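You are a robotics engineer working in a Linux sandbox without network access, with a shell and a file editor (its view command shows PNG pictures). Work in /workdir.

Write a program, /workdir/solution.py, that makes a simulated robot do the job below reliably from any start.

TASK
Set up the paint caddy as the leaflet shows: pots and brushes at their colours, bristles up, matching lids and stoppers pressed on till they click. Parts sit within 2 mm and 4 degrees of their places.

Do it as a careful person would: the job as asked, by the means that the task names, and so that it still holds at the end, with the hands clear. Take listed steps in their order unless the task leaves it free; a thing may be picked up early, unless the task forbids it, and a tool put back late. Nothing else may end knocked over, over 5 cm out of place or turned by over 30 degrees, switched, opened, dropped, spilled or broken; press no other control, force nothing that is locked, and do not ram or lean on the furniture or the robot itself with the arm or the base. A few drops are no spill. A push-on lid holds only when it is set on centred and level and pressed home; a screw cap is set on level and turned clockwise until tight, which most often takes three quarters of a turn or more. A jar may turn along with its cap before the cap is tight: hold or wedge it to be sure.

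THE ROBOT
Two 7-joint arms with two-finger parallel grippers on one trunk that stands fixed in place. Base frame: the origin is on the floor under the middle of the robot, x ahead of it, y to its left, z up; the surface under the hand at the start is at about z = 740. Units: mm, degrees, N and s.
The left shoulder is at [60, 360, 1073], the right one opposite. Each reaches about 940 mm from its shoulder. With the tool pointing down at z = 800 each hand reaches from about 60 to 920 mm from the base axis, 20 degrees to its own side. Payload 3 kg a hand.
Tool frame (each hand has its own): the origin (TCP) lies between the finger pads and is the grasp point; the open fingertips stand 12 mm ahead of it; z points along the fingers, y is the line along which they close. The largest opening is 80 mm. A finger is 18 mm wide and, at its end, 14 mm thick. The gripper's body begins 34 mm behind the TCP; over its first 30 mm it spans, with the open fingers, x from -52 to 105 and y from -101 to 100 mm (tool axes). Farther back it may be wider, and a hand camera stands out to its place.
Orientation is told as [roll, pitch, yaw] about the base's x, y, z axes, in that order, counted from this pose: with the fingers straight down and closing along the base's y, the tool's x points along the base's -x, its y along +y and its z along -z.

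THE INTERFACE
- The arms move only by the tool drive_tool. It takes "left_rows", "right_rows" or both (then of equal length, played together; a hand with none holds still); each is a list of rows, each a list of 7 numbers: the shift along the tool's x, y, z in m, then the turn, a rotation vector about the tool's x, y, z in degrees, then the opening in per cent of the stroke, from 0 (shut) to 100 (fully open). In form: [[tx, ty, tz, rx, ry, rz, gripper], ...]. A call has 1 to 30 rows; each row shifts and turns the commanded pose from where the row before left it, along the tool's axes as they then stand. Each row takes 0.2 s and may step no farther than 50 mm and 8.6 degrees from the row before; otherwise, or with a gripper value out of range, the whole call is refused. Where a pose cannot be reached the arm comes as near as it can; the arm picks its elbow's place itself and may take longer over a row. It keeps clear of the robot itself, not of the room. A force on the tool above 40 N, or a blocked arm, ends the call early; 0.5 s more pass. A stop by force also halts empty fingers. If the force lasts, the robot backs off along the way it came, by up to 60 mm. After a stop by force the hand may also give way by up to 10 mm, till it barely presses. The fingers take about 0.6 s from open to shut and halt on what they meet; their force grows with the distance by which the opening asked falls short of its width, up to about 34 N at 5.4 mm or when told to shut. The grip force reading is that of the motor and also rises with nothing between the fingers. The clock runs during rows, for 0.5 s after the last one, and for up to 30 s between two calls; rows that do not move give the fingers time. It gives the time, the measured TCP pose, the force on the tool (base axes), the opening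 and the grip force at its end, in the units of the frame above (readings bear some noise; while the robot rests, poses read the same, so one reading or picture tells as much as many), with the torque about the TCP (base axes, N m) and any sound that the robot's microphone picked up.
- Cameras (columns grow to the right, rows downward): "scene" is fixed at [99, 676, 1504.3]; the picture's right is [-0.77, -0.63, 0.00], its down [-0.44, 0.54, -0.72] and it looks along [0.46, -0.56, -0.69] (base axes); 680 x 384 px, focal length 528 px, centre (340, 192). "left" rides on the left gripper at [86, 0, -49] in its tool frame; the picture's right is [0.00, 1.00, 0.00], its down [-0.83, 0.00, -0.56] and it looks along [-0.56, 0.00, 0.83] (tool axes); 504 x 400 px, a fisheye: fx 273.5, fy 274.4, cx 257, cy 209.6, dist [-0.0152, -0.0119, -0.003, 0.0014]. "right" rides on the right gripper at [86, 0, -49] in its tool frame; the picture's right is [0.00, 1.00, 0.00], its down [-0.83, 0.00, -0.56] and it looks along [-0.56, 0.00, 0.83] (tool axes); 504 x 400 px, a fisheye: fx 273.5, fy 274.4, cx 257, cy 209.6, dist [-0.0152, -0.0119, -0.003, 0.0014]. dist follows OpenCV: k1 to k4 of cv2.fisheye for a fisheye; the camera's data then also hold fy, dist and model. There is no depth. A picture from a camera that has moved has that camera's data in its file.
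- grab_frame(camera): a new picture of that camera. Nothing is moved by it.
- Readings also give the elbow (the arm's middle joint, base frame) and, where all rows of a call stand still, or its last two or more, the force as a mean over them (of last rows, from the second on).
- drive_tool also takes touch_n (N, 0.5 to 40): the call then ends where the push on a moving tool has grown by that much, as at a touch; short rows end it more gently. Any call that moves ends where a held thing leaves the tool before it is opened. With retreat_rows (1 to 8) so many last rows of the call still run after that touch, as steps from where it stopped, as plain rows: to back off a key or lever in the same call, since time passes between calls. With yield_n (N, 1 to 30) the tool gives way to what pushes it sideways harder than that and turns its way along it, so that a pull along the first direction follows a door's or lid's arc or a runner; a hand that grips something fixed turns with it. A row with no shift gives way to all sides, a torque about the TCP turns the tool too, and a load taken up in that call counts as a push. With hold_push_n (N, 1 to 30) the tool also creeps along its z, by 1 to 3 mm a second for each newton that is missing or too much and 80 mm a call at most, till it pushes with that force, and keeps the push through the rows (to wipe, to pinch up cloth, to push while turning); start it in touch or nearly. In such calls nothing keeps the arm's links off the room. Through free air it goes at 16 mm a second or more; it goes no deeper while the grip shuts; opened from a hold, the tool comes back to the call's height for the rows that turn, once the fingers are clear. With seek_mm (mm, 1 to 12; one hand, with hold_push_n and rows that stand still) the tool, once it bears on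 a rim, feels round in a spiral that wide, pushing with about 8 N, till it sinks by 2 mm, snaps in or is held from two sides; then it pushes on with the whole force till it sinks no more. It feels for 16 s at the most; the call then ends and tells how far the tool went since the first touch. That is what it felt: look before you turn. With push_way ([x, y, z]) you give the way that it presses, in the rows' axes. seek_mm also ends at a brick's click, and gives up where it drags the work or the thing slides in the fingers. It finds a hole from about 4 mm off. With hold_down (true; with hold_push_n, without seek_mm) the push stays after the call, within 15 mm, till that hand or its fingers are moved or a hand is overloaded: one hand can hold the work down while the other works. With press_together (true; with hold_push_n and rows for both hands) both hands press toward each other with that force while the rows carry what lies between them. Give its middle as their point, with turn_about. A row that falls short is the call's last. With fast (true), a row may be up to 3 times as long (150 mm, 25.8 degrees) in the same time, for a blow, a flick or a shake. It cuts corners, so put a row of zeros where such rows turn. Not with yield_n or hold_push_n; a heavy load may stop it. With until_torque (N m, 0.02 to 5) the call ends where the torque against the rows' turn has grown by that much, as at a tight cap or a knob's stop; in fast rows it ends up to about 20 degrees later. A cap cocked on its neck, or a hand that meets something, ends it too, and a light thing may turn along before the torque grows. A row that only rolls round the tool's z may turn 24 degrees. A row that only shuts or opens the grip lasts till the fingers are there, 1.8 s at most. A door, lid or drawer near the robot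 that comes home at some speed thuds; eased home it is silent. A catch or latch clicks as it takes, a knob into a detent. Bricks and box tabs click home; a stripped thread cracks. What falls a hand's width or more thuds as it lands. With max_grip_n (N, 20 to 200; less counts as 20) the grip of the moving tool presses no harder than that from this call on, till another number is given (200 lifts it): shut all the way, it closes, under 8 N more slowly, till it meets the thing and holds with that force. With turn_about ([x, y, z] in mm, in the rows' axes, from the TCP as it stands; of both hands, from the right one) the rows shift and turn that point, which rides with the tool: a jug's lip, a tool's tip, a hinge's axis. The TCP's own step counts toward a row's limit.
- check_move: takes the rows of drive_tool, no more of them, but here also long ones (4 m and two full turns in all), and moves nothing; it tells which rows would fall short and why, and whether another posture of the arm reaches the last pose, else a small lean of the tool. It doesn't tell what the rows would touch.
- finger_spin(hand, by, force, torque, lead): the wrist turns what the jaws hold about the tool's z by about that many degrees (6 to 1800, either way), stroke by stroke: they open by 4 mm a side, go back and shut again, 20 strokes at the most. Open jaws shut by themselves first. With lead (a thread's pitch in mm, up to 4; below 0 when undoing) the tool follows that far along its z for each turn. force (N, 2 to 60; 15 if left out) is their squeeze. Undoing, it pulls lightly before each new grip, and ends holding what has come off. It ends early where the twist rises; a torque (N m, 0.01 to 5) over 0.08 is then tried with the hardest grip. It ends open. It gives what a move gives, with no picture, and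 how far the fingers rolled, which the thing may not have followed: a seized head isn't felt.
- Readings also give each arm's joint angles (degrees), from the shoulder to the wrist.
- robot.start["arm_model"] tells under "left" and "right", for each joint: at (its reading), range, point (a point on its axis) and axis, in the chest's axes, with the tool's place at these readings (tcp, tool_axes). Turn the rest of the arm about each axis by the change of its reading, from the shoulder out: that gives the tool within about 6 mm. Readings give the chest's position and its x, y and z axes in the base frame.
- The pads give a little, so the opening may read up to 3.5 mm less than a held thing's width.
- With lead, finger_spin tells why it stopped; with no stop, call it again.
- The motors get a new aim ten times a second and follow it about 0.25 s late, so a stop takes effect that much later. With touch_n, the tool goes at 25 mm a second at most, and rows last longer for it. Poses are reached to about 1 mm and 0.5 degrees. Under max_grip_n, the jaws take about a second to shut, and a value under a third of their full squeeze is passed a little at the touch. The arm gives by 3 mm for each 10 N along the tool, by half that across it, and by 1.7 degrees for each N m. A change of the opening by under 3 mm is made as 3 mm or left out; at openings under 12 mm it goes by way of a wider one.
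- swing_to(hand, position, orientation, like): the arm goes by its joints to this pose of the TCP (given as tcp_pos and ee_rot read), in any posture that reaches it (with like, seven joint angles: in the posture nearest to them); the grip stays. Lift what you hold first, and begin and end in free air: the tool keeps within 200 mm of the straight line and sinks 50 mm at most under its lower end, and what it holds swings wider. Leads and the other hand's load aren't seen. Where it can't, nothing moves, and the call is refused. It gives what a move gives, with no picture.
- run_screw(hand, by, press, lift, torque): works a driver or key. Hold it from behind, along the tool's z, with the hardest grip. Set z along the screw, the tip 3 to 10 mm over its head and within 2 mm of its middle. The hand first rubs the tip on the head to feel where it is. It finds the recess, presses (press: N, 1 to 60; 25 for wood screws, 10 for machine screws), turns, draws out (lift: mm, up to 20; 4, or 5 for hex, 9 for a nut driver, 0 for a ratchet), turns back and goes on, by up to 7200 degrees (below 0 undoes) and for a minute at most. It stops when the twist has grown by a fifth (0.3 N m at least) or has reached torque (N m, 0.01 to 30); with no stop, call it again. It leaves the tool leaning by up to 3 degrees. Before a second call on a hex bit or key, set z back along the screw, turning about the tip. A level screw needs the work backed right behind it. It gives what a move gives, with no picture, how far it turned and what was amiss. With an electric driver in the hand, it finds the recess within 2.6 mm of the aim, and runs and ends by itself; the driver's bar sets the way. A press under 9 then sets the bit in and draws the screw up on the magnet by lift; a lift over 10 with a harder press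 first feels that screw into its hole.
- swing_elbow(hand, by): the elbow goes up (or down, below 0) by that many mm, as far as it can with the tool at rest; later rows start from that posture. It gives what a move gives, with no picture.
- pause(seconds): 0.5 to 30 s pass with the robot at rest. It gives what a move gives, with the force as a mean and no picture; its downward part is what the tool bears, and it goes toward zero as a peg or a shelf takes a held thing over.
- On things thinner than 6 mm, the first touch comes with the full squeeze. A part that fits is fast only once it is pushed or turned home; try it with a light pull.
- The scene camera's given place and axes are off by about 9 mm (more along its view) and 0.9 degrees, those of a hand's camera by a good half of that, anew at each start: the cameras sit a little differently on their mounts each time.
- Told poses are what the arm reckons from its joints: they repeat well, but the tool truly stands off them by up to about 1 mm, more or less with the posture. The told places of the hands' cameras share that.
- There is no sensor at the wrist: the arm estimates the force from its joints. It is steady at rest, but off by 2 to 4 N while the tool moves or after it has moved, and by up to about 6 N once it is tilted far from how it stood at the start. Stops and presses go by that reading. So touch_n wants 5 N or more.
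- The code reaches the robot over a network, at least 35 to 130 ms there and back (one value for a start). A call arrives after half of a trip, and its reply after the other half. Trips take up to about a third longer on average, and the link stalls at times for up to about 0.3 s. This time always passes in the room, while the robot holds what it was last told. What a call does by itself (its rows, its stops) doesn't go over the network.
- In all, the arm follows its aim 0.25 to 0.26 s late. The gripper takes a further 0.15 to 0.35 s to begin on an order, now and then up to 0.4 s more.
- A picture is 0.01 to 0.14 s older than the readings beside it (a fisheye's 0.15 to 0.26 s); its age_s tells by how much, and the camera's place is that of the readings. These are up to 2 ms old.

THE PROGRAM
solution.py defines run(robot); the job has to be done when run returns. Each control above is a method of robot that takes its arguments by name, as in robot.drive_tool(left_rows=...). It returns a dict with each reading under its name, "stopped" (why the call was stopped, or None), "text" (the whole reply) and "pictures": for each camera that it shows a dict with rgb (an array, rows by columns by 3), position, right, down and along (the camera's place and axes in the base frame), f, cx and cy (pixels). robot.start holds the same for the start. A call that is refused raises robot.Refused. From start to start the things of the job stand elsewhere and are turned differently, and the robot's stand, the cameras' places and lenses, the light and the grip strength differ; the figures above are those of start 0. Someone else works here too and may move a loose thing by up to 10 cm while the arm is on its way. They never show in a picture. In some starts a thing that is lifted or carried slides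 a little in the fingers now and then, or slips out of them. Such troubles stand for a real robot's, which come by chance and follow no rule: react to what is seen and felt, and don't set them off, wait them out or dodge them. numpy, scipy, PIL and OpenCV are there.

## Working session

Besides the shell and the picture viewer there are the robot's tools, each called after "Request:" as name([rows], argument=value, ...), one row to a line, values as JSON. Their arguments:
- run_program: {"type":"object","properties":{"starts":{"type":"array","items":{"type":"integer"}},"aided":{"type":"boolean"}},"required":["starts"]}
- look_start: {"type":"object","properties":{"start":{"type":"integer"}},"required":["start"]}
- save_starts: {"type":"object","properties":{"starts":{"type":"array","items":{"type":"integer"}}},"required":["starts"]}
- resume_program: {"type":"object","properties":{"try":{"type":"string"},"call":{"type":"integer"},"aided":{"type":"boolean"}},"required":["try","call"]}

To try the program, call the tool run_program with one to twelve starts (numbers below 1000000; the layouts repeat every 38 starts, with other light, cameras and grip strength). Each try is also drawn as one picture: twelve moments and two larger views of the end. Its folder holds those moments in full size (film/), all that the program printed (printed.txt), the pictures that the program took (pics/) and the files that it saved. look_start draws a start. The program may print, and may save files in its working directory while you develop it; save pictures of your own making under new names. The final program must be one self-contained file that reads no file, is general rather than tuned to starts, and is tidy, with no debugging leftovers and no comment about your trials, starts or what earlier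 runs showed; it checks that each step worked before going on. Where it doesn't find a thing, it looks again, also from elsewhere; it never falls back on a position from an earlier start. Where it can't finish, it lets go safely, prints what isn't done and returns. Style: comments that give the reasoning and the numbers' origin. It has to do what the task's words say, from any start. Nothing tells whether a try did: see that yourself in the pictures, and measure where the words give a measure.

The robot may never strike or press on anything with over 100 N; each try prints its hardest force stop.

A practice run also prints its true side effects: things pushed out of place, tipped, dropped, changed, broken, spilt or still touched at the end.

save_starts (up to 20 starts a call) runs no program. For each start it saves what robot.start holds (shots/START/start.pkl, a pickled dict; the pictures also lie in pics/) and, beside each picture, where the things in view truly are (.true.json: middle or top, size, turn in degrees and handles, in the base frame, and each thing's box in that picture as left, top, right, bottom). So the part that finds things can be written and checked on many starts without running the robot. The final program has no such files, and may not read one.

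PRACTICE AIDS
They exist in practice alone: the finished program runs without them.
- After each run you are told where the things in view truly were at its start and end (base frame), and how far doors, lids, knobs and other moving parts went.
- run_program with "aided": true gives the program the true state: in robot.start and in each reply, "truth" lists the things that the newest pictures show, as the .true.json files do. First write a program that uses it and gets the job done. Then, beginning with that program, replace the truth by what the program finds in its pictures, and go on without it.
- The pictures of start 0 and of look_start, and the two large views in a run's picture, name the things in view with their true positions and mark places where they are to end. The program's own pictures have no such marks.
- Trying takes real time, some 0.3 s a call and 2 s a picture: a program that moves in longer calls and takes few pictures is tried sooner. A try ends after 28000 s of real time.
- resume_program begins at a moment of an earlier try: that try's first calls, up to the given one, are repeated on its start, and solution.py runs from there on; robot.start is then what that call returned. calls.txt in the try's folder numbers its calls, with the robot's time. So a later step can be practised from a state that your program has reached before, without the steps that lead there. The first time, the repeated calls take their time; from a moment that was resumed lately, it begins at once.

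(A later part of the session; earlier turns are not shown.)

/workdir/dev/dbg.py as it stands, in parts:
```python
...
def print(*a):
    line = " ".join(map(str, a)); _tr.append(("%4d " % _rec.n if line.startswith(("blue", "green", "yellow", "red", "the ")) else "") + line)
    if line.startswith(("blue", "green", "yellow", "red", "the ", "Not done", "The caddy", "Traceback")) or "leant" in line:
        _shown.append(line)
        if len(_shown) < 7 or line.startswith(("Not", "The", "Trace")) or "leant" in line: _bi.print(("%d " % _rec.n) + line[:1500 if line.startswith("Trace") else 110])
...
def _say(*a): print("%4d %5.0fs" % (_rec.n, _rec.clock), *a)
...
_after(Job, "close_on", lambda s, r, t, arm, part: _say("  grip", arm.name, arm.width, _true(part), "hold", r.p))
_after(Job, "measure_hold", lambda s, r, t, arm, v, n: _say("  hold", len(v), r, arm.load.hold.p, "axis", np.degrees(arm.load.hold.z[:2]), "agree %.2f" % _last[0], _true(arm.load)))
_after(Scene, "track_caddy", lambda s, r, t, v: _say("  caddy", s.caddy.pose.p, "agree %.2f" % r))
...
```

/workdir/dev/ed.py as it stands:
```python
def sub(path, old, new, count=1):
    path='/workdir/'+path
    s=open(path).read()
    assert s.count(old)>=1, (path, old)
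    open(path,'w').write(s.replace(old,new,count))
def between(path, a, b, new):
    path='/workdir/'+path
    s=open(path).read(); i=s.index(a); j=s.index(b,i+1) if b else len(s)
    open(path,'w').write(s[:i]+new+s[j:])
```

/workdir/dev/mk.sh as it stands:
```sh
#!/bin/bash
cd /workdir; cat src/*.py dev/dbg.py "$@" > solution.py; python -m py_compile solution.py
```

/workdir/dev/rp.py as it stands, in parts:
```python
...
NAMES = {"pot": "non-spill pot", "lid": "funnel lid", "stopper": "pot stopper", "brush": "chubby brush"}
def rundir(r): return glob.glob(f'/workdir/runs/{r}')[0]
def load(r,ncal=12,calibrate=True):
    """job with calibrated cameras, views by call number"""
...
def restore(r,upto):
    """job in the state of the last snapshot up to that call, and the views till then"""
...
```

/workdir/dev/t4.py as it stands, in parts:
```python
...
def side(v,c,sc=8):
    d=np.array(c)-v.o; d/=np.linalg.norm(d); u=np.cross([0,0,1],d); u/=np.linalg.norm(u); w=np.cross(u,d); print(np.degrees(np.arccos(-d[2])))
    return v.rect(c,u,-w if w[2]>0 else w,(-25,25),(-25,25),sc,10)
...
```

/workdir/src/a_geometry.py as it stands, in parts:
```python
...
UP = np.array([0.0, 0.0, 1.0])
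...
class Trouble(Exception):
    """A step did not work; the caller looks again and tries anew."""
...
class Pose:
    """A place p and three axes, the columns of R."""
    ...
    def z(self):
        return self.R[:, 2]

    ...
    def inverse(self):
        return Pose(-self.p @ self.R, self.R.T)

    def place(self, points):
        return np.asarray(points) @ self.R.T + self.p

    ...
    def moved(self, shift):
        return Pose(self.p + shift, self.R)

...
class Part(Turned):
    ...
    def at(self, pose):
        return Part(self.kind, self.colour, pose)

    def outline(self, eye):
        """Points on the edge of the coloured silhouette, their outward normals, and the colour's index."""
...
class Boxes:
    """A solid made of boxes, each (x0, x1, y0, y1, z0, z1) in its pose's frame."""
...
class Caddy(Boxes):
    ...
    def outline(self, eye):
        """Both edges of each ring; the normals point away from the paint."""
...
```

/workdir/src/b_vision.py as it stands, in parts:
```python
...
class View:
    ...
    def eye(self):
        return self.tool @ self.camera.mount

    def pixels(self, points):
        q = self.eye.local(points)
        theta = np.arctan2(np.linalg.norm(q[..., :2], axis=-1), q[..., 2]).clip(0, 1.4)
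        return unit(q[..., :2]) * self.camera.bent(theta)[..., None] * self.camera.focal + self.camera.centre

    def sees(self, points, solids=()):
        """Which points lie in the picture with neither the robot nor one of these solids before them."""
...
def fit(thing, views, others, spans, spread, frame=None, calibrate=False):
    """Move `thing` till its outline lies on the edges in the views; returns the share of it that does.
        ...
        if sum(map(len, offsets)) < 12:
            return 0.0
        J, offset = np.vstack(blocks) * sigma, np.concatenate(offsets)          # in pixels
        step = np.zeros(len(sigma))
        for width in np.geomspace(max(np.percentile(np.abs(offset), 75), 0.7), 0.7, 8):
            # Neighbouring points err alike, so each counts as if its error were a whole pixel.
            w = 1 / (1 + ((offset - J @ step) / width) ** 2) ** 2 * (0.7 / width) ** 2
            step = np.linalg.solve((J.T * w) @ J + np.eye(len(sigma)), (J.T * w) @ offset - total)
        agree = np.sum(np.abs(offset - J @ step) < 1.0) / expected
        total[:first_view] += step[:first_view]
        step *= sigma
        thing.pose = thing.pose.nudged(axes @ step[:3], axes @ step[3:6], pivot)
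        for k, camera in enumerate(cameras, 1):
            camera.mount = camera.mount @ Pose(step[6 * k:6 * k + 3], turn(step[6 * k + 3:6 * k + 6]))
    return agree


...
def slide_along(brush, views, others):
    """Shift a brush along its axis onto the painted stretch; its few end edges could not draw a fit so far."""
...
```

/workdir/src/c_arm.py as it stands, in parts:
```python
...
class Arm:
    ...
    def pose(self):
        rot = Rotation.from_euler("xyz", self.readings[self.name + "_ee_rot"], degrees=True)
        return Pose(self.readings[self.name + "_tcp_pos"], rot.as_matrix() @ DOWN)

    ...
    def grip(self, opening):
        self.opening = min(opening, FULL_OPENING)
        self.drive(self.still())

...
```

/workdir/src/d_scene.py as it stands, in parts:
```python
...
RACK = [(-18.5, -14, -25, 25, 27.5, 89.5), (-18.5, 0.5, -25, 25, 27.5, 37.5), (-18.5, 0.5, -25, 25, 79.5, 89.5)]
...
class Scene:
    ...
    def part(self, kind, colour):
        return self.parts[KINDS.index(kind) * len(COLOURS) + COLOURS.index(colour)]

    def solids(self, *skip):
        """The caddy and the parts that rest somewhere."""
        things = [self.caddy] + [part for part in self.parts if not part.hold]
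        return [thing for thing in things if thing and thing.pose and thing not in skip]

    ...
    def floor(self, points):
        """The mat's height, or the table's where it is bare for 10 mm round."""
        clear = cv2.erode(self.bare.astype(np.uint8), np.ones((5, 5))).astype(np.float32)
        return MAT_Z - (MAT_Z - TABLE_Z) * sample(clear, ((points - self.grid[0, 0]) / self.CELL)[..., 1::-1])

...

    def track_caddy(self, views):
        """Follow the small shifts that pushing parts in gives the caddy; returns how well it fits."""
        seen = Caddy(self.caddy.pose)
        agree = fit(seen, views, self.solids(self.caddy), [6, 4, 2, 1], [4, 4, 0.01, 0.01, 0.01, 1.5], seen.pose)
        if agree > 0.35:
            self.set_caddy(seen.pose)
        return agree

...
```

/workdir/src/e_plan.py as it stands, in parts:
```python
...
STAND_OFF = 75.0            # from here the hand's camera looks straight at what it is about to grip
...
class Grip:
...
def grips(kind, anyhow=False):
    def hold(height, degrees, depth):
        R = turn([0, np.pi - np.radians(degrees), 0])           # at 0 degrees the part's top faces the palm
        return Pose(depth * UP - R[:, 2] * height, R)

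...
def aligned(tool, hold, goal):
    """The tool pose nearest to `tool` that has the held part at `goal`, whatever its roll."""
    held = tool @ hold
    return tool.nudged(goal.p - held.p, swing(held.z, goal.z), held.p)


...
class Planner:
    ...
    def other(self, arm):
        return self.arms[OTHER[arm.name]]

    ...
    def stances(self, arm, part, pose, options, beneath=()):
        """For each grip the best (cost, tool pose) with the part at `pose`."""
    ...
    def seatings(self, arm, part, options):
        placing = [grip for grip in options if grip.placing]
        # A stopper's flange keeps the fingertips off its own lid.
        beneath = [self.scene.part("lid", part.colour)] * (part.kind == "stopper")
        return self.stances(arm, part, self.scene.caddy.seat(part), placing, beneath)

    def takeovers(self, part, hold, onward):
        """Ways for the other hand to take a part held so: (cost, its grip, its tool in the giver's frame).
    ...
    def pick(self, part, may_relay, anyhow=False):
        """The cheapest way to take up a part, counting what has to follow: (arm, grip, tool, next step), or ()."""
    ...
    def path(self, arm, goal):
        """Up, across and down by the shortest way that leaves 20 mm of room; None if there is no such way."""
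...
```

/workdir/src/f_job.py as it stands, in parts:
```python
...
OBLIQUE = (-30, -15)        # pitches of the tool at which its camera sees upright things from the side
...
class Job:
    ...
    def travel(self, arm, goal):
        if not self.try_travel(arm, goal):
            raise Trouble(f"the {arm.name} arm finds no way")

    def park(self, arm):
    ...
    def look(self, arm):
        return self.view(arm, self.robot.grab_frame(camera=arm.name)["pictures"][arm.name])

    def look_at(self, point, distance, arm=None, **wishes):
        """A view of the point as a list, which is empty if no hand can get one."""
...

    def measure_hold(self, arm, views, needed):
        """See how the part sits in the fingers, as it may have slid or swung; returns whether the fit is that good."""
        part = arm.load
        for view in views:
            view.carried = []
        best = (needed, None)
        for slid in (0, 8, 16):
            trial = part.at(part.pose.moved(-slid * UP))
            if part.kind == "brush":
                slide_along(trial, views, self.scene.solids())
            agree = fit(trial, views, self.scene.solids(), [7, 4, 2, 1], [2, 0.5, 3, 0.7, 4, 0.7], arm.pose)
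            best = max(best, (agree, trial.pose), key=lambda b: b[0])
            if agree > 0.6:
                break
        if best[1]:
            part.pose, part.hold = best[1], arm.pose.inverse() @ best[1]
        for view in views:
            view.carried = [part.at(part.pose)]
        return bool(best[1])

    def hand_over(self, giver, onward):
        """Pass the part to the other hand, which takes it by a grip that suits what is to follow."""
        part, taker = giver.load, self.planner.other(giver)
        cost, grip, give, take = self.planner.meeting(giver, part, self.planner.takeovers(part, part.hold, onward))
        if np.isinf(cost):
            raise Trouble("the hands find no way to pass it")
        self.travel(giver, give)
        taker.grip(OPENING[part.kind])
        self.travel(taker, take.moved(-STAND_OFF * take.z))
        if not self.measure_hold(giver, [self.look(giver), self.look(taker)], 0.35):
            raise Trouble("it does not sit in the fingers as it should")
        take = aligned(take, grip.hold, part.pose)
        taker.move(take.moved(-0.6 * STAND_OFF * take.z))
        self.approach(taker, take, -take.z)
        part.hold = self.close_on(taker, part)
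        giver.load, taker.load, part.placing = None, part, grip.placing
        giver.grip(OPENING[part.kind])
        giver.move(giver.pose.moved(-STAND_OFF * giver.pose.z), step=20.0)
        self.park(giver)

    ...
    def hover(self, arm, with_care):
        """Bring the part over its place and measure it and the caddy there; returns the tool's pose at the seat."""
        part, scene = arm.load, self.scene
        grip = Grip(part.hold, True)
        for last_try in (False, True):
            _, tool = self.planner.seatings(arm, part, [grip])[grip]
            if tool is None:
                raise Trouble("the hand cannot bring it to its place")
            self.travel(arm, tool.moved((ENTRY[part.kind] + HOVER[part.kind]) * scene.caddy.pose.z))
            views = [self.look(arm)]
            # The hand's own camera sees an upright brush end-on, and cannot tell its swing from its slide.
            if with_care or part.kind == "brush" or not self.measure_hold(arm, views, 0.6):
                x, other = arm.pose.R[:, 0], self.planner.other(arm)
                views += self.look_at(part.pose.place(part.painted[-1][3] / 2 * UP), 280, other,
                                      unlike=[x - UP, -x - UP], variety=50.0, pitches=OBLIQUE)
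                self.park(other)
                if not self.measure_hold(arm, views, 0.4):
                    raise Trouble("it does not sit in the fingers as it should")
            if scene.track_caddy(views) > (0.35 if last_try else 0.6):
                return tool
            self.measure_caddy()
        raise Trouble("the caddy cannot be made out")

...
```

View /workdir/v/a.png

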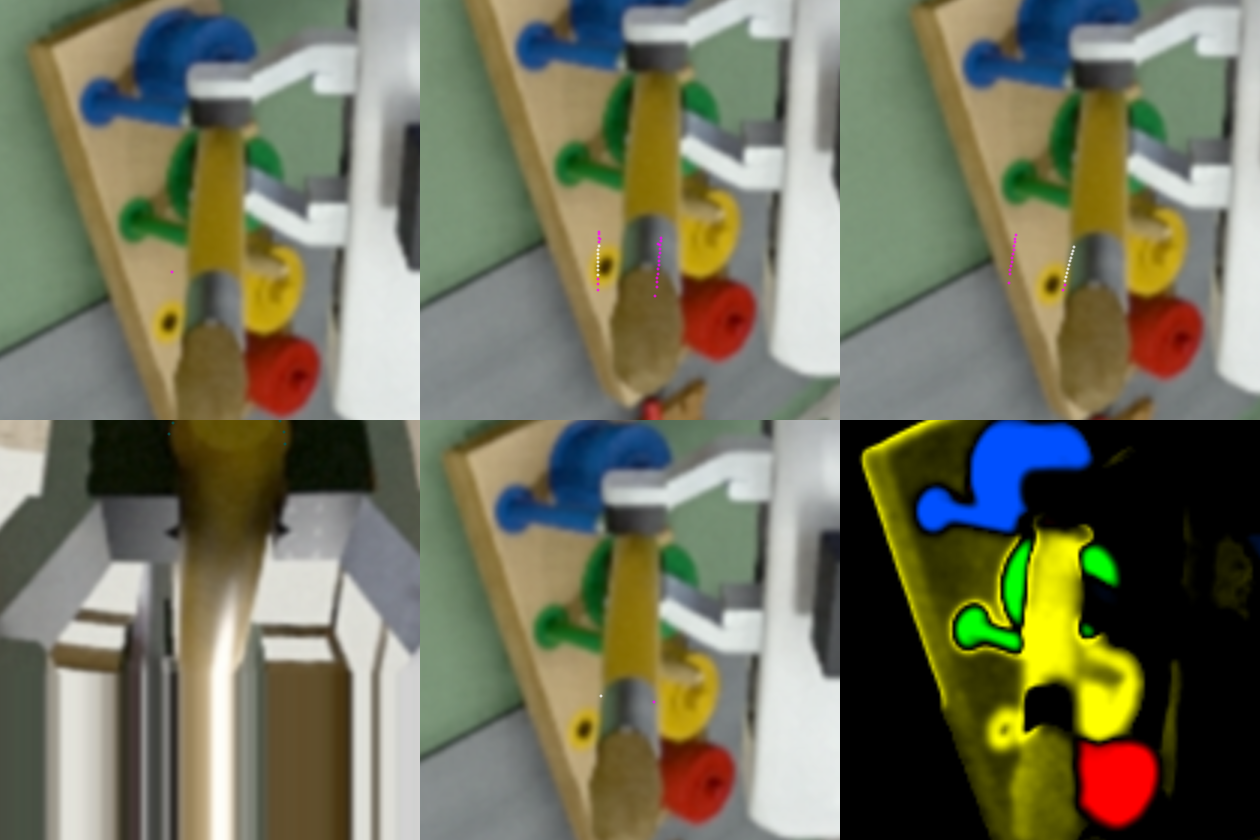

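View /workdir/v/b.png

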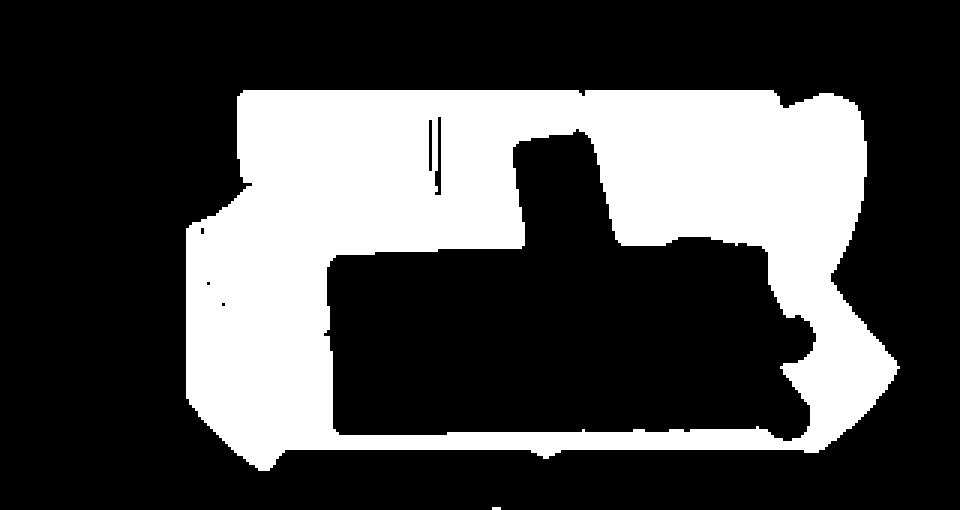

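```bash
cd /workdir; for s in 13 19 14; do echo "=== $s"; grep -n -B7 -A7 -E "^ *[0-9]+ (blue|green|yellow|red) " runs/017_start$s/trace.txt | grep -v -E "seated|caddy \[" | cut -c1-200 | head -48; done
```

```text
=== 13
2-     red lid [ 583.4 -244.1  752.7] [-0.09, -0.16, 0.98] err [ 0.4 -0.1 -0.3] tilt 10/12
3-     yellow brush [658.3  63.  749.1] [-0.44, 0.9, -0.02] err [-130.7  -19.   -14.9] tilt 91/90
4-  56    80s PLAN blue pot [583.3 453.9 775.2] left insert phi 0 lean/yaw [ -0.  -0. -49.] cpu 0.2
5-  68   104s   grip left 51.6 err [ 0.3  0.1 -0.1] tilt 0/0 hold [ 0.1  0.  49.3]
6-   [69 drive_tool] stopped in row 5 (left hand): the held thing left the tool; the commanded pose is now the measured one
7:  69 blue pot: the left arm was stopped: stopped in row 5 (left hand): the held thing left the tool; the commanded pose is now the measured one
8:  70 blue pot: it has slipped out of the fingers
9-  77   114s PLAN blue pot [581.  453.2 773.8] left insert phi 0 lean/yaw [ 0. -0.  0.] cpu 0.3
10-  89   130s   grip left 51.6 err [-0.1 -1.  -0.1] tilt 0/0 hold [ 0.1 -0.  49.1]
11-  94   140s   hold 1 True [ 0.1  0.7 48.3] axis [ 0.2 -0.4] agree 0.80 err [ 0.8 -0.8  0.5] tilt 0/0
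13-   touch [-0.   0.2 -0. ] 0.5004457757339519 False
--
112- 417   638s   hold 2 True [58.4  0.4  8. ] axis [-57.3  -0.2] agree 0.91 err [ 0.1 -0.  -0.3] tilt 46/45
113- 422   645s   grip right 11.2 err [ 0.1 -0.   0.7] tilt 46/46 hold [  0.5   0.  115.8]
114- 435   669s   hold 2 True [  1.3  -0.5 116.5] axis [-0.7  0.2] agree 0.97 err [ 0.6  0.1 -0.3] tilt 1/0
116-   touch [-0.6 -0.3 -0. ] -0.1509559314754487 False
119: 452 yellow brush: no hand has the reach and the room for it
120- 453   696s PLAN yellow brush [789.4  35.9 764.4] left pass phi -90 lean/yaw [ 0.  0. -0.] cpu 1.0
121- 467   720s   grip left 11.6 err [0.9 0.  1.4] tilt 90/90 hold [58.1  0.   7.5]
122- 475   732s   hold 2 True [59.5  0.3  8.3] axis [-57.3  -0.1] agree 0.82 err [-0.2  0.8 -0.6] tilt 45/45
123- 480   738s   grip right 10.8 err [-0.2  0.8 -0.6] tilt 45/46 hold [  0.8  -0.  115.1]
124- 493   763s   hold 2 True [  2.7   0.6 114. ] axis [-1.1 -0.1] agree 0.97 err [ 0.2 -1.   0.7] tilt 1/1
126-   touch [ 0.4  0.5 -0. ] 0.8199301809731833 False
=== 19
2-     green stopper [881.1 268.2 751.7] [0.74, -0.46, -0.5] err [-0.9 -0.8 -1.3] tilt 120/103
3-  56    86s PLAN blue pot [594.9 446.2 775.7] left insert phi 0 lean/yaw [  0.   0. -31.] cpu 0.3
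4:  67 blue pot: the fingers met something on their way
5-  68   114s PLAN blue pot [594.6 446.  775.4] left insert phi 0 lean/yaw [ 0. -0. 64.] cpu 0.3
6:  75 blue pot: it is not where it was
7-  76   124s PLAN blue pot [645.1 464.2 775.7] left insert phi 0 lean/yaw [   0.    0. -107.] cpu 0.3
8-  88   142s   grip left 51.1 err [-0.4  0.3  0.8] tilt 0/0 hold [ 0.2 -0.  49.1]
9-  92   148s   hold 1 True [ 0.1  0.3 48.5] axis [ 0.2 -0.1] agree 0.75 err [-0.1 -0.3  1.8] tilt 1/0
11-   touch [-0.2 -0.1 -0. ] 1.063120987793431 False
--
75- 304   478s   hold 1 True [-0.7  0.3 25.7] axis [-0.9 -0.1] agree 0.85 err [-149.4   23.2  112.8] tilt 1/0
77-   touch [-0.3 -0.2 -0. ] 0.6516080237486858 False
78-   [311 drive_tool] heard: snap
79-   press [ 1.8 -0.6 -3.2] True [-1.6 -1.2  3.4]
82: 323 green stopper: no hand has the reach and the room for it
83- 324   514s PLAN green stopper [881.7 269.1 753. ] left pass phi -120 lean/yaw [ -0. -16.  -2.] cpu 0.5
84- 336   530s   grip left 25.4 err [-0.4 -0.6 -1. ] tilt 104/104 hold [ 0.5 -0.   7.1]
85- 344   543s   hold 2 True [0.4 0.1 5.5] axis [-49.9   0.2] agree 0.65 err [0.1 1.2 0.2] tilt 61/62
86- 349   550s   grip right 13.7 err [0.1 1.2 0.2] tilt 61/62 hold [-0.   0.  24.7]
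87- 357   566s   hold 1 True [ 0.7 -0.  24.1] axis [-2.2  0. ] agree 0.79 err [-0.  -0.2  0.7] tilt 2/2
89-   touch [ 0.6 -0.2  0. ] 0.8256056579925036 False
--
103- 397   632s PLAN red stopper [854.4 -51.8 758.1] right insert phi 30 lean/yaw [ 10. -28. 200.] cpu 0.3
104- 413   664s   grip right 13.7 err [ 0.4 -0.1  0.2] tilt 0/0 hold [-12.7   0.   25.1]
105- 417   670s   hold 1 True [-19.4  -0.   27.6] axis [31.8  0.1] agree 1.00 err [-3.4 -2.  -5.2] tilt 3/1
107-   touch [0.2 0.1 0. ] 1.9643911754080623 False
108-   press [ 0.2  0.3 -1.8] False [-0.2  0.4  3.7]
109-   press [ 0.8  0.6 -3.1] False [-6.5 -7.  29.2]
110: 427 red stopper: it did not go home
111- 436   698s   hold 2 False [-19.4  -0.   27.6] axis [31.8  0.1] agree 0.00 err [-3.1 -1.9 -8.6] tilt 0/18
112: 436 red stopper: it does not sit in the fingers as it should
113- 443   714s PLAN red stopper [470.2  -1.1 745.1] left insert phi 0 lean/yaw [   0.    0. -210.] cpu 0.4
114- 458   742s   grip left 13.7 err [-0.4  0.3  0.3] tilt 0/0 hold [-0.4 -0.  24.8]
115- 462   747s   hold 1 True [-0.8  0.3 25.1] axis [-1.3 -0. ] agree 0.79 err [-1.3 -0.8  0.3] tilt 1/0
117-   touch [-0.6 -0.4 -0. ] 0.5760718091248413 False
118-   [469 drive_tool] heard: snap
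119-   press [ 1.2 -0.1 -2.8] True [-1.3 -1.7  4. ]
=== 14
94- 351   553s PLAN red stopper [856.6 -65.8 756.9] right insert phi 30 lean/yaw [ 11. -28. 202.] cpu 0.3
95- 366   582s   grip right 13.6 err [ 0.8 -0.3 -0.6] tilt 0/0 hold [-12.5   0.   25.5]
96- 370   587s   hold 1 True [-19.3   0.2  27.9] axis [31.6 -0.1] agree 0.94 err [-2.2 -2.9 -6.6] tilt 4/0
98-   touch [ 0.1  0.2 -0. ] 1.9676964675379898 False
99-   press [-0.6 -0.8 -5.8] False [-0.9 -2.1  1.2]
100-   press [ 1.5  0.4 -7.9] False [ 0.7 -0.8 20.6]
101: 380 red stopper: it did not go home
102- 389   614s   hold 2 False [-19.3   0.2  27.9] axis [31.6 -0.1] agree 0.00 err [-2.8 -1.9 -9.2] tilt 0/5
103: 389 red stopper: it does not sit in the fingers as it should
104- 396   631s PLAN red stopper [470.3  -0.4 743.8] left insert phi 0 lean/yaw [  0.   0. -19.] cpu 0.4
105- 410   654s   grip left 13.6 err [-0.3  0.2 -0.7] tilt 0/0 hold [-0.1 -0.  24.6]
106- 414   658s   hold 1 True [ 0.3  0.2 24.4] axis [-1.9 -0.1] agree 0.81 err [-0.   0.1  0.1] tilt 2/0
108-   [419 drive_tool] heard: snap
109-   touch [ 0.1  0.3 -0. ] 0.40201721266434687 True
```

```bash
cd /workdir/dev; cat > holds.py <<'E'
# collects every hold measurement of the given runs as a small pickled case
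from rp import *
import re
def cases(r):
    d=rundir(r); want={}
    for l in open(d+'/trace.txt'):
        m=re.match(r' *(\d+) +\d+s +hold (\d)',l)
        if m: want[int(m[1])]=int(m[2])
    log=pickle.load(open(d+'/log.pk','rb')); S=pickle.load(open(d+'/snaps.pk','rb'))
    rd=dict(log[0][2]); G=[]; out=[]
    for n,(name,k,rep) in enumerate(log):
        if name not in('check_move','grab_frame') and not isinstance(rep,str): rd.update(rep)
        if name=='grab_frame': G.append((n,k['camera'],rep['pictures'][k['camera']]['rgb'],{a:b for a,b in rd.items() if a not in('pictures','truth')},rep.get('truth')))
        if n in want:
            g=G[-want[n]:]
            out.append(dict(run=r,n=n,views=g,snap=S[g[0][0]]))
    st={a:b for a,b in log[0][2].items() if a!='truth'}
    return st,out
for r in sys.argv[1:]:
    for d in sorted(glob.glob(f'/workdir/runs/{r}*')):
        b=os.path.basename(d)
        if os.path.exists(d+'/snaps.pk'): pickle.dump(cases(b),open(f'/tmp/holds_{b}.pk','wb'))
E
python holds.py 016 017; ls -la /tmp/holds_* | wc -l
cat > h2.py <<'E'
from rp import *
def build(st,c,job=None):
    if job is None:
        class Rb: start=st
        job=Job(Rb)
    s=job.scene; d=c['snap']; P=lambda x: None if x is None else Pose(*x)
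    s.caddy=Caddy(P(d['caddy'])); s.leaflet_x=d['leaflet']; s.rack=[Boxes(RACK,P(x)) for x in d['rack']]
    s.bare=np.unpackbits(d['bare'])[:s.bare.size].reshape(s.bare.shape)>0
    for p,(a,b,cc,e) in zip(s.parts,d['parts']): p.pose,p.hold,p.home,p.placing=P(a),P(b),cc,e
    for h,a in job.arms.items(): a.camera.mount=P(d['mounts'][h]); a.opening=d['openings'][h]; a.load=None if d['loads'][h] is None else s.parts[d['loads'][h]]
    views=[]
    for n,h,rgb,rd,tr in c['views']:
        job.readings.update(rd); views.append(job.view(job.arms[h],dict(rgb=rgb)))
    arm=next(a for a in job.arms.values() if a.load)
    T=[t for v in c['views'] for t in v[4] or [] if t['name']==NAMES[arm.load.kind]]
    t=min(T,key=lambda t:np.linalg.norm(np.array(t['centre'])-arm.load.middle)) if T else None
    if t and np.linalg.norm(np.array(t['centre'])-arm.load.middle)>45: t=None
    return job,arm,views,t
def allcases(pat='*'):
    for f in sorted(glob.glob(f'/tmp/holds_{pat}.pk')):
        st,C=pickle.load(open(f,'rb')); job=None
        for c in C:
            job,arm,views,t=build(st,c,job); yield c,job,arm,views,t
def count(part,views,others):
    n=[]
    for view in views:
        P,_,_=part.outline(view.eye.p); n.append(int(view.sees(P,others).sum()) if len(P) else 0)
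    return n
if __name__=='__main__':
    import collections
    R=collections.defaultdict(list)
    for c,job,arm,views,t in allcases():
        p=arm.load
        for v in views: v.carried=[]
        phi=round(np.degrees(np.arctan2(p.hold.z[0],-p.hold.z[2]))/15)*15
        R[p.kind,len(views),phi].append(count(p,views,job.scene.solids()))
    for k in sorted(R): a=np.array(R[k]); print(k,len(a),'min',a.min(0),'med',np.median(a,0),'minsum',a.sum(1).min())
E
time python h2.py
```

```text
10
('brush', 2, -90) 34 min [9 0] med [78.   1.5] minsum 11
('brush', 2, -75) 1 min [96  2] med [96.  2.] minsum 98
('brush', 2, -30) 1 min [159 157] med [159. 157.] minsum 316
('brush', 2, -15) 4 min [137 155] med [145.5 156. ] minsum 292
('brush', 2, 0) 31 min [ 78 146] med [ 97. 149.] minsum 226
('brush', 2, 15) 3 min [ 14 151] med [ 29. 152.] minsum 167
('brush', 2, 90) 3 min [46  0] med [48.  7.] minsum 46
('brush', 2, 105) 3 min [57  0] med [80.  1.] minsum 61
('lid', 1, 0) 38 min [91] med [95.] minsum 91
('lid', 1, 15) 2 min [98] med [99.5] minsum 98
('pot', 1, 0) 40 min [177] med [199.5] minsum 177
('pot', 2, 0) 5 min [179 153] med [200. 157.] minsum 335
('stopper', 1, -15) 7 min [42] med [43.] minsum 42
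('stopper', 1, 0) 30 min [31] med [33.] minsum 31
('stopper', 1, 15) 1 min [34] med [34.] minsum 34
('stopper', 1, 30) 4 min [21] med [21.5] minsum 21
('stopper', 2, -120) 1 min [37 49] med [37. 49.] minsum 86
('stopper', 2, -75) 1 min [46 51] med [46. 51.] minsum 97
('stopper', 2, 0) 1 min [32 31] med [32. 31.] minsum 63
('stopper', 2, 30) 4 min [21 36] med [23.  43.5] minsum 57
real	0m4.430s
user	0m4.314s
sys	0m0.193s
```

```bash
cd /workdir; cat > /tmp/e.py <<'E'
exec(open('/workdir/dev/ed.py').read())
sub('src/b_vision.py',"        agree = np.sum(np.abs(offset - J @ step) < 1.0) / expected\n","        agree = np.sum(np.abs(offset - J @ step) < 1.0) / max(expected, 40)    # a few points can agree by chance\n")
sub('src/d_scene.py','''        clear = cv2.erode(self.bare.astype(np.uint8), np.ones((5, 5))).astype(np.float32)
''','''        # Spots under 35 mm wide are parts or their shadows, not the mat.
        bare = cv2.morphologyEx(self.bare.astype(np.uint8), cv2.MORPH_CLOSE, np.ones((7, 7)))
        clear = cv2.erode(bare, np.ones((5, 5))).astype(np.float32)
''')
between('src/f_job.py','    def measure_hold(self','    def hand_over(self','''    def fit_hold(self, arm, views, slides, needed):
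        """Fit the held part, from guesses of how far it has slid down; returns whether the fit is that good."""
        part = arm.load
        for view in views:
            view.carried = []
        best = (needed, None)
        for slid in slides:
            trial = part.at(part.pose.moved(-slid * UP))
            if part.kind == "brush":
                slide_along(trial, views, self.scene.solids())
            agree = fit(trial, views, self.scene.solids(), [7, 4, 2, 1], [2, 0.5, 3, 0.7, 4, 0.7], arm.pose)
            best = max(best, (agree, trial.pose), key=lambda b: b[0])
            if agree > 0.6:
                break
        if best[1]:
            part.pose, part.hold = best[1], arm.pose.inverse() @ best[1]
        for view in views:
            view.carried = [part.at(part.pose)]
        return bool(best[1])

    def measure_hold(self, arm, views, with_care=False):
        """See how the part sits in the fingers, as it may have slid or swung; returns the views that tell.

        The hand's own camera can only bear out what is believed: a slide runs much along its line of sight.
        So a doubt is settled by the other hand's camera, from the side.
        """
        part, x = arm.load, arm.pose.R[:, 0]
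        if with_care or not self.fit_hold(arm, views, (0,), 0.6):
            views = views + self.look_at(part.pose.place(part.painted[-1][3] / 2 * UP), 280, self.planner.other(arm),
                                         unlike=[x - UP, -x - UP, -part.pose.z], variety=50.0, pitches=OBLIQUE)
            if not self.fit_hold(arm, views, (0, 8, 16), 0.4):
                raise Trouble("it does not sit in the fingers as it should")
        return views

''')
sub('src/f_job.py','''        self.travel(taker, take.moved(-STAND_OFF * take.z))
        if not self.measure_hold(giver, [self.look(giver), self.look(taker)], 0.35):
            raise Trouble("it does not sit in the fingers as it should")
        take = aligned(take, grip.hold, part.pose)
''','''        self.travel(taker, take.moved(-STAND_OFF * take.z))
        views = self.measure_hold(giver, [self.look(giver), self.look(taker)])
        take = aligned(take, grip.hold, part.pose)
        if len(views) > 2:                          # the taker has been away for a look
            self.travel(taker, take.moved(-STAND_OFF * take.z))
''')
between('src/f_job.py','            views = [self.look(arm)]\n            # The hand','            if scene.track_caddy(views) > (0.35','''            # The hand's own camera sees an upright brush end-on, and cannot tell its swing from its slide.
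            views = self.measure_hold(arm, [self.look(arm)], with_care or part.kind == "brush")
            self.park(self.planner.other(arm))
''')
E
python /tmp/e.py; cat dev/ed.py; sed -n '/def hand_over/,/def set_down/p;/def hover/,/def insert/p' src/f_job.py
cd dev; cat > h3.py <<'E'
from h2 import *
import collections
R=collections.defaultdict(list)
_f=fit; last=[0]
import rp
def fit2(*a,**k): last[0]=_f(*a,**k); return last[0]
rp.fit=fit2
for c,job,arm,views,t in allcases():
    p=arm.load
    phi=round(np.degrees(np.arctan2(p.hold.z[0],-p.hold.z[2]))/15)*15
    passing=not p.placing
    if p.kind=='brush' and not passing: continue
    vs=views if passing else views[:1]
    m0=p.middle; ok=job.fit_hold(arm,vs,(0,),0.6)
    e=np.linalg.norm(p.middle-t['centre']) if t else np.nan
    R[p.kind,passing].append((ok,e))
    if not ok or e>2.2: print(c['run'],c['n'],p,phi,passing,ok,'%.2f'%last[0],'err',p.middle-t['centre'] if t else None,'prior',m0-t['centre'] if t else None)
for k,v in R.items(): v=np.array(v); print(k,len(v),v[:,0].mean(),np.nanmean(v[v[:,0]>0,1]))
E
python h3.py
```

```text
def sub(path, old, new, count=1):
    path='/workdir/'+path
    s=open(path).read()
    assert s.count(old)>=1, (path, old)
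    open(path,'w').write(s.replace(old,new,count))
def between(path, a, b, new):
    path='/workdir/'+path
    s=open(path).read(); i=s.index(a); j=s.index(b,i+1) if b else len(s)
    open(path,'w').write(s[:i]+new+s[j:])
    def hand_over(self, giver, onward):
        """Pass the part to the other hand, which takes it by a grip that suits what is to follow."""
        part, taker = giver.load, self.planner.other(giver)
        cost, grip, give, take = self.planner.meeting(giver, part, self.planner.takeovers(part, part.hold, onward))
        if np.isinf(cost):
            raise Trouble("the hands find no way to pass it")
        self.travel(giver, give)
        taker.grip(OPENING[part.kind])
        self.travel(taker, take.moved(-STAND_OFF * take.z))
        views = self.measure_hold(giver, [self.look(giver), self.look(taker)])
        take = aligned(take, grip.hold, part.pose)
        if len(views) > 2:                          # the taker has been away for a look
            self.travel(taker, take.moved(-STAND_OFF * take.z))
        taker.move(take.moved(-0.6 * STAND_OFF * take.z))
        self.approach(taker, take, -take.z)
        part.hold = self.close_on(taker, part)
        giver.load, taker.load, part.placing = None, part, grip.placing
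        giver.grip(OPENING[part.kind])
        giver.move(giver.pose.moved(-STAND_OFF * giver.pose.z), step=20.0)
        self.park(giver)

    def set_down(self, arm):
    def hover(self, arm, with_care):
        """Bring the part over its place and measure it and the caddy there; returns the tool's pose at the seat."""
        part, scene = arm.load, self.scene
        grip = Grip(part.hold, True)
        for last_try in (False, True):
            _, tool = self.planner.seatings(arm, part, [grip])[grip]
            if tool is None:
                raise Trouble("the hand cannot bring it to its place")
            self.travel(arm, tool.moved((ENTRY[part.kind] + HOVER[part.kind]) * scene.caddy.pose.z))
            # The hand's own camera sees an upright brush end-on, and cannot tell its swing from its slide.
            views = self.measure_hold(arm, [self.look(arm)], with_care or part.kind == "brush")
            self.park(self.planner.other(arm))
            if scene.track_caddy(views) > (0.35 if last_try else 0.6):
                return tool
            self.measure_caddy()
        raise Trouble("the caddy cannot be made out")

    def insert(self, arm, with_care):
017_start10 97 green pot 0 False False 0.44 err [-0.28 -0.14 -1.73] prior [-0.28 -0.14 -1.73]
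017_start10 102 green pot 0 False False 0.45 err [-0.28 -0.14 -1.73] prior [-0.28 -0.14 -1.73]
017_start10 347 blue stopper -15 False True 0.80 err [-0.45 -2.23  0.42] prior [ 0.16 -0.86 -0.48]
017_start10 431 red stopper -15 False True 0.88 err [-0.13 -2.24  0.89] prior [ 0.26 -1.44  0.25]
017_start10 560 yellow brush -90 True True 0.86 err [ 0.63 -3.51  0.79] prior [ 0.78 -1.91  0.42]
017_start11 97 green pot 0 False False 0.41 err [-0.22  0.87 -0.46] prior [-0.22  0.87 -0.46]
017_start11 102 green pot 0 False False 0.37 err [-0.22  0.87 -0.46] prior [-0.22  0.87 -0.46]
017_start11 351 yellow stopper 0 False False 0.40 err [-0.31  0.46  1.07] prior [-0.31  0.46  1.07]
017_start11 356 yellow stopper 0 False False 0.40 err [-0.31  0.46  1.07] prior [-0.31  0.46  1.07]
017_start11 382 red stopper 0 False False 0.57 err [ 0.38 -0.31  1.39] prior [ 0.38 -0.31  1.39]
017_start11 557 yellow brush -90 True True 0.74 err [-0.41 -3.28  0.81] prior [-0.43 -1.27 -0.38]
017_start12 98 green pot 0 False False 0.50 err [ 0.3  -0.44  0.33] prior [ 0.3  -0.44  0.33]
017_start12 103 green pot 0 False False 0.50 err [ 0.3  -0.44  0.33] prior [ 0.3  -0.44  0.33]
017_start12 339 yellow stopper 0 False False 0.55 err [-0.12  0.13 -0.01] prior [-0.12  0.13 -0.01]
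017_start14 370 red stopper 30 False False 0.00 err [ 0.83 -0.36 -1.05] prior [ 0.83 -0.36 -1.05]
017_start14 389 red stopper 30 False False 0.38 err [-2.81 -1.88 -9.25] prior [-2.81 -1.88 -9.25]
017_start16 97 green pot 0 False False 0.57 err [ 0.8   0.44 -1.29] prior [ 0.8   0.44 -1.29]
017_start16 102 green pot 0 False False 0.57 err [ 0.8   0.44 -1.29] prior [ 0.8   0.44 -1.29]
017_start17 310 blue stopper 15 False False 0.33 err None prior None
017_start17 364 yellow stopper 30 False False 0.00 err [-0.39  0.11 -0.57] prior [-0.39  0.11 -0.57]
017_start17 369 yellow stopper 30 False False 0.00 err [-0.39  0.11 -0.57] prior [-0.39  0.11 -0.57]
017_start17 397 red stopper 30 False False 0.00 err [0.98 0.2  0.67] prior [0.98 0.2  0.67]
017_start17 402 red stopper 30 False False 0.00 err [0.98 0.2  0.67] prior [0.98 0.2  0.67]
017_start17 538 yellow brush -90 True False 0.00 err [ 0.37  0.44 -0.35] prior [ 0.37  0.44 -0.35]
017_start17 552 yellow brush -90 True False 0.00 err [  1.26 -14.16  -0.57] prior [  1.26 -14.16  -0.57]
017_start18 339 yellow stopper -15 False True 0.77 err [ 2.28 -0.89  1.51] prior [ 0.92 -0.54  0.21]
017_start18 401 blue brush 105 True False 0.59 err [-0.51  1.27  1.65] prior [-0.51  1.27  1.65]
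017_start18 498 yellow brush -90 True True 0.96 err [-0.2   2.8  -1.08] prior [-0.24  0.3   1.51]
017_start19 116 green pot 0 False False 0.55 err [-0.25 -0.38 -0.77] prior [-0.25 -0.38 -0.77]
017_start19 121 green pot 0 False False 0.55 err [-0.25 -0.38 -0.77] prior [-0.25 -0.38 -0.77]
017_start19 357 green stopper 0 False False 0.57 err [ 0.23 -0.16  0.08] prior [ 0.23 -0.16  0.08]
017_start19 417 red stopper 30 False False 0.00 err [-0.34  0.27  0.41] prior [-0.34  0.27  0.41]
017_start19 436 red stopper 30 False False 0.38 err [-3.08 -1.87 -8.64] prior [-3.08 -1.87 -8.64]
017_start5 193 green lid 0 False True 0.63 err [-0.33 -2.68 -4.84] prior [-0.28 -1.07 -0.59]
('pot', False) 45 0.7777777777777778 1.0354431012965097
('lid', False) 40 1.0 1.162425520106003
('stopper', True) 2 1.0 1.2275592872250174
('stopper', False) 47 0.7021276595744681 1.2204971807021778
('brush', True) 41 0.926829268292683 1.2615643440551427
```

```bash
cd /workdir/dev; ls ../runs/*/snaps.pk | wc -l; cat > h3.py <<'E'
from h2 import *
import collections
R=collections.defaultdict(list)
for c,job,arm,views,t in allcases():
    p=arm.load
    if not t: continue
    phi=round(np.degrees(np.arctan2(p.hold.z[0],-p.hold.z[2]))/15)*15
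    passing=not p.placing
    vs=views if passing or p.kind=='brush' else views[:1]
    for v in vs: v.carried=[]
    row=[*(p.middle-t['centre']),1]
    for spans,spread in (([7,4,2,1],[2,.5,3,.7,4,.7]),([4,2,1],[1,.5,1,.7,2,.7]),([3,1.5,1],[.5,.4,.5,.5,1.5,.5])):
        tr=p.at(p.pose); a=fit(tr,vs,job.scene.solids(),spans,spread,arm.pose); row+=[*(tr.middle-t['centre']),a]
    row=np.reshape(row,(-1,4)); R[p.kind,passing].append(row)
    if np.linalg.norm(row[0,:3])>2.5: print(c['run'],c['n'],p,phi,passing,row.round(1).tolist())
for k,v in R.items():
    v=np.array(v); print(k,len(v))
    for i in range(4):
        ok=v[:,i,3]>.6; lat=np.linalg.norm(v[ok,i,:2],axis=1)
        print('   ',i,'ok %.2f'%ok.mean(),'lat mean %.2f p90 %.2f max %.2f'%(lat.mean(),np.percentile(lat,90),lat.max()),'z rms %.2f max %.1f'%(np.sqrt((v[ok,i,2]**2).mean()),abs(v[ok,i,2]).max()))
E
python h3.py
```

```text
10
017_start10 483 red brush 0 False [[1.0, -0.9, -2.2, 1.0], [0.4, -1.0, -0.7, 0.9], [0.7, -1.2, -1.7, 0.9], [0.7, -1.2, -2.0, 0.9]]
017_start14 389 red stopper 30 False [[-2.8, -1.9, -9.2, 1.0], [-3.6, -2.5, -8.6, 0.4], [-3.7, -2.6, -8.8, 0.4], [-3.7, -2.6, -8.9, 0.4]]
017_start17 552 yellow brush -90 True [[1.3, -14.2, -0.6, 1.0], [1.0, -15.7, -2.5, 0.0], [1.1, -14.5, -0.9, 0.3], [1.2, -14.3, -0.6, 0.2]]
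017_start18 419 blue brush 0 False [[-3.0, 0.6, 1.0, 1.0], [-0.4, 0.7, 1.3, 0.9], [0.2, 0.7, 1.3, 0.9], [0.6, 0.6, 1.3, 0.8]]
017_start18 516 yellow brush 0 False [[-0.2, 0.1, -2.9, 1.0], [-0.2, 0.0, 0.3, 0.9], [-0.1, 0.0, -2.4, 0.8], [-0.1, 0.1, -2.8, 0.9]]
017_start19 436 red stopper 30 False [[-3.1, -1.9, -8.6, 1.0], [-4.8, -3.1, -7.1, 0.4], [-5.0, -3.2, -7.7, 0.4], [-3.1, -1.9, -8.6, 0.0]]
('pot', False) 45
    0 ok 1.00 lat mean 0.56 p90 0.91 max 1.57 z rms 0.72 max 1.7
    1 ok 0.78 lat mean 0.59 p90 0.98 max 1.26 z rms 0.89 max 2.0
    2 ok 0.78 lat mean 0.57 p90 0.97 max 1.17 z rms 0.87 max 2.1
    3 ok 0.76 lat mean 0.54 p90 0.95 max 1.14 z rms 0.80 max 1.7
('lid', False) 40
    0 ok 1.00 lat mean 0.72 p90 1.16 max 1.47 z rms 0.58 max 1.2
    1 ok 1.00 lat mean 0.87 p90 1.41 max 2.70 z rms 1.01 max 4.8
    2 ok 0.97 lat mean 0.80 p90 1.19 max 1.83 z rms 0.64 max 1.3
    3 ok 0.97 lat mean 0.74 p90 1.17 max 1.80 z rms 0.59 max 1.2
('stopper', False) 38
    0 ok 1.00 lat mean 0.82 p90 1.35 max 3.61 z rms 2.15 max 9.2
    1 ok 0.66 lat mean 1.02 p90 2.00 max 2.45 z rms 0.67 max 1.5
    2 ok 0.61 lat mean 0.92 p90 1.55 max 1.82 z rms 0.57 max 1.5
    3 ok 0.61 lat mean 0.82 p90 1.33 max 1.53 z rms 0.55 max 1.4
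('brush', True) 41
    0 ok 1.00 lat mean 1.11 p90 1.37 max 14.21 z rms 0.89 max 2.0
    1 ok 0.93 lat mean 0.75 p90 1.47 max 3.19 z rms 0.70 max 1.5
    2 ok 0.93 lat mean 0.68 p90 1.05 max 2.65 z rms 0.68 max 1.5
    3 ok 0.93 lat mean 0.72 p90 1.25 max 2.36 z rms 0.77 max 1.6
('brush', False) 39
    0 ok 1.00 lat mean 0.79 p90 1.31 max 3.05 z rms 1.03 max 2.9
    1 ok 1.00 lat mean 0.60 p90 0.97 max 1.32 z rms 0.75 max 1.5
    2 ok 1.00 lat mean 0.58 p90 0.96 max 1.41 z rms 0.74 max 2.4
    3 ok 1.00 lat mean 0.61 p90 1.14 max 1.67 z rms 0.91 max 2.8
('stopper', True) 1
    0 ok 1.00 lat mean 0.37 p90 0.37 max 0.37 z rms 0.59 max 0.6
    1 ok 1.00 lat mean 1.21 p90 1.21 max 1.21 z rms 0.20 max 0.2
    2 ok 1.00 lat mean 0.84 p90 0.84 max 0.84 z rms 0.29 max 0.3
    3 ok 1.00 lat mean 0.48 p90 0.48 max 0.48 z rms 0.31 max 0.3
```

```bash
cd /workdir; cat > /tmp/e.py <<'E'
exec(open('/workdir/dev/ed.py').read())
between('src/f_job.py','    def fit_hold(self','    def hand_over(self','''    def measure_hold(self, arm, views, with_care=False):
        """See how the part sits in the fingers, as it may have slid or swung; returns the views that tell.

        The hand's own camera can only bear out what is believed, as a slide runs much along its line of sight.
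        A doubt is settled by the other hand's camera, from the side.
        """
        part, x = arm.load, arm.pose.R[:, 0]
        if with_care or not self.scene.confirm_hold(part, arm.pose, views):
            views = views + self.look_at(part.pose.place(part.painted[-1][3] / 2 * UP), 280, self.planner.other(arm),
                                         unlike=[x - UP, -x - UP, -part.pose.z], variety=50.0, pitches=OBLIQUE)
            if not self.scene.refit_hold(part, arm.pose, views):
                raise Trouble("it does not sit in the fingers as it should")
        return views

''')
sub('src/d_scene.py','''    def track_caddy(self, views):''','''    def confirm_hold(self, part, tool, views):
        """Whether a held part sits as believed, which is known to about 0.7 mm; takes over the small correction."""
        seen = part.at(part.pose)
        agree = fit(seen, views, self.solids(), [3, 1.5, 1], [0.7, 0.4, 0.7, 0.5, 1.5, 0.5], tool)
        if agree > 0.6:
            part.pose, part.hold = seen.pose, tool.inverse() @ seen.pose
        return agree > 0.6

    def refit_hold(self, part, tool, views):
        """Fit a held part that may have slid down or been pushed up; it stays in the plane between the jaws."""
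        best = (0.4, None)
        for slid in (0, 8, -8, 16):
            seen = part.at(part.pose.moved(-slid * UP))
            if part.kind == "brush":
                slide_along(seen, views, self.solids())
            agree = fit(seen, views, self.solids(), [7, 4, 2, 1], [2, 0.5, 3, 0.7, 4, 0.7], tool)
            best = max(best, (agree - 0.1 * (slid != 0), seen.pose), key=lambda b: b[0])
            if agree > 0.7:
                break
        if best[1]:
            part.pose, part.hold = best[1], tool.inverse() @ best[1]
        return bool(best[1])

    def track_caddy(self, views):''')
E
python /tmp/e.py; grep -n "carried" src/*.py
```

```text
src/b_vision.py:49:    def __init__(self, camera, rgb, tool, robot_solids, carried=()):
src/b_vision.py:50:        self.camera, self.tool, self.robot_solids, self.carried = camera, tool, robot_solids, list(carried)
src/b_vision.py:77:        hiding += [(s, 1.0 if s.colour else 0.0, -2.0) for s in self.carried + list(solids)]
src/b_vision.py:89:        for solid in known + self.carried:
src/b_vision.py:144:            for other in others + view.carried:         # next to something of its own colour the paint has no edge
src/f_job.py:49:        carried = [a.load.at(a.load.pose) for a in self.arms.values() if a.load]
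src/f_job.py:50:        return View(arm.camera, picture["rgb"], arm.pose, arm.solids()[:2] + self.planner.other(arm).solids(), carried)
```

```bash
cd /workdir; cat > /tmp/e.py <<'E'
exec(open('/workdir/dev/ed.py').read())
sub('src/b_vision.py','''    def pixels(self, points):''','''    def unladen(self):
        """The same view for looking at the carried part itself, which must not count as hiding things."""
        view = copy.copy(self)
        view.carried = []
        return view

    def pixels(self, points):''')
sub('src/d_scene.py','''        seen = part.at(part.pose)
        agree = fit(seen, views, self.solids(), [3, 1.5, 1]''','''        seen, views = part.at(part.pose), [view.unladen() for view in views]
        agree = fit(seen, views, self.solids(), [3, 1.5, 1]''')
sub('src/d_scene.py','''        best = (0.4, None)
        for slid in''','''        best, views = (0.4, None), [view.unladen() for view in views]
        for slid in''')
sub('dev/dbg.py','lambda s, r, t, arm, v, n: _say("  hold", len(v), r,','lambda s, r, t, arm, v, *n: _say("  hold", len(r),')
E
python /tmp/e.py; cd dev; cat > h3.py <<'E'
from h2 import *
import collections
R=collections.defaultdict(list)
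for c,job,arm,views,t in allcases():
    p=arm.load
    if not t or len(views)<2 or not p.placing: continue
    m0=p.middle; ok=job.scene.refit_hold(p,arm.pose,views)
    R[p.kind].append((ok,np.linalg.norm(p.middle-t['centre'])))
    if p.kind!='brush' or not ok: print(c['run'],c['n'],p,ok,m0-t['centre'],p.middle-t['centre'])
for k,v in R.items(): print(k,np.mean(v,0),np.max(v,0))
job,V,log=restore('017_start17',589)
p=job.scene.part('brush','yellow')
r=job.planner.pick(p,True); print(r and (r[0].name,r[1].hold.p,r[3]))
job,V,log=restore('017_start17',515)
p=job.scene.part('brush','yellow'); pl=job.planner; arm=job.arms['left']
opts=grips('brush'); st=pl.stances(arm,p,p.pose,opts); se=pl.seatings(job.arms['right'],p,opts)
print([(round(c,1),g.hold.p.round()) for g,(c,t) in se.items()])
for c,g,t in sorted(((c+g.cost,g,t) for g,(c,t) in st.items() if t),key=lambda x:x[0])[:12]:
    print(round(c,2),g.hold.p,g.hold.z,[(round(float(x[0]),2),x[1].hold.p.round()) for x in pl.takeovers(p,g.hold,se)[:1]])
E
python h3.py
```

```text
017_start10 102 green pot True [-0.28 -0.14 -1.73] [ 0.75 -0.88 -0.71]
017_start11 102 green pot True [-0.22  0.87 -0.46] [0.01 0.99 0.15]
017_start11 356 yellow stopper True [-0.31  0.46  1.07] [0.25 0.42 0.54]
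017_start12 103 green pot True [ 0.3  -0.44  0.33] [ 0.8  -0.16  1.15]
017_start14 389 red stopper True [-2.81 -1.88 -9.25] [-0.28 -0.14 -1.04]
017_start16 102 green pot True [ 0.8   0.44 -1.29] [ 0.35  0.53 -0.28]
017_start17 369 yellow stopper True [-0.39  0.11 -0.57] [0.32 0.27 0.17]
017_start17 402 red stopper True [0.98 0.2  0.67] [ 0.02 -0.57  0.08]
017_start19 121 green pot True [-0.25 -0.38 -0.77] [-0.34  0.06  0.48]
017_start19 436 red stopper True [-3.08 -1.87 -8.64] [-1.54 -0.78  0.32]
pot [1.   1.01] [1.   1.41]
brush [1.   0.99] [1.   2.36]
stopper [1.   0.92] [1.   1.76]
('left', array([58. ,  0. ,  7.5]), 'pass')
[(np.float64(0.0), array([ -0.,   0., 115.])), (np.float64(0.2), array([-30.,   0., 113.])), (np.float64(0.2), array([ 30.,   0., 113.])), (np.float64(0.7), array([-58.,   0., 103.])), (np.float64(0.7), array([ 58.,   0., 103.]))]
2.36 [12.  0.  3.] [-1.  0. -0.] [(0.0, array([ -0.,   0., 115.]))]
2.36 [-12.   0.   3.] [1. 0. 0.] [(0.17, array([ -0.,   0., 115.]))]
2.66 [56.02  0.   -7.51] [-0.97  0.    0.26] [(0.0, array([ -0.,   0., 115.]))]
2.66 [-56.02   0.    -7.51] [0.97 0.   0.26] [(0.5, array([ -0.,   0., 115.]))]
2.81 [12.   0.   7.5] [-1.  0. -0.] [(0.0, array([ -0.,   0., 115.]))]
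2.81 [-12.    0.    7.5] [1. 0. 0.] [(0.0, array([ -0.,   0., 115.]))]
3.37 [11.59  0.    4.39] [-0.97  0.    0.26] [(0.0, array([ -0.,   0., 115.]))]
3.37 [-11.59   0.     4.39] [0.97 0.   0.26] [(0.0, array([ -0.,   0., 115.]))]
3.5 [11.59  0.   -0.11] [-0.97  0.    0.26] [(0.0, array([ -0.,   0., 115.]))]
3.5 [-11.59   0.    -0.11] [0.97 0.   0.26] [(0.0, array([ -0.,   0., 115.]))]
3.56 [ 56.02   0.   -12.01] [-0.97  0.    0.26] [(0.0, array([ -0.,   0., 115.]))]
3.56 [-56.02   0.   -12.01] [0.97 0.   0.26] [(0.5, array([ -0.,   0., 115.]))]
```

```bash
cd /workdir; dev/mk.sh
```

```text
(no output)
```

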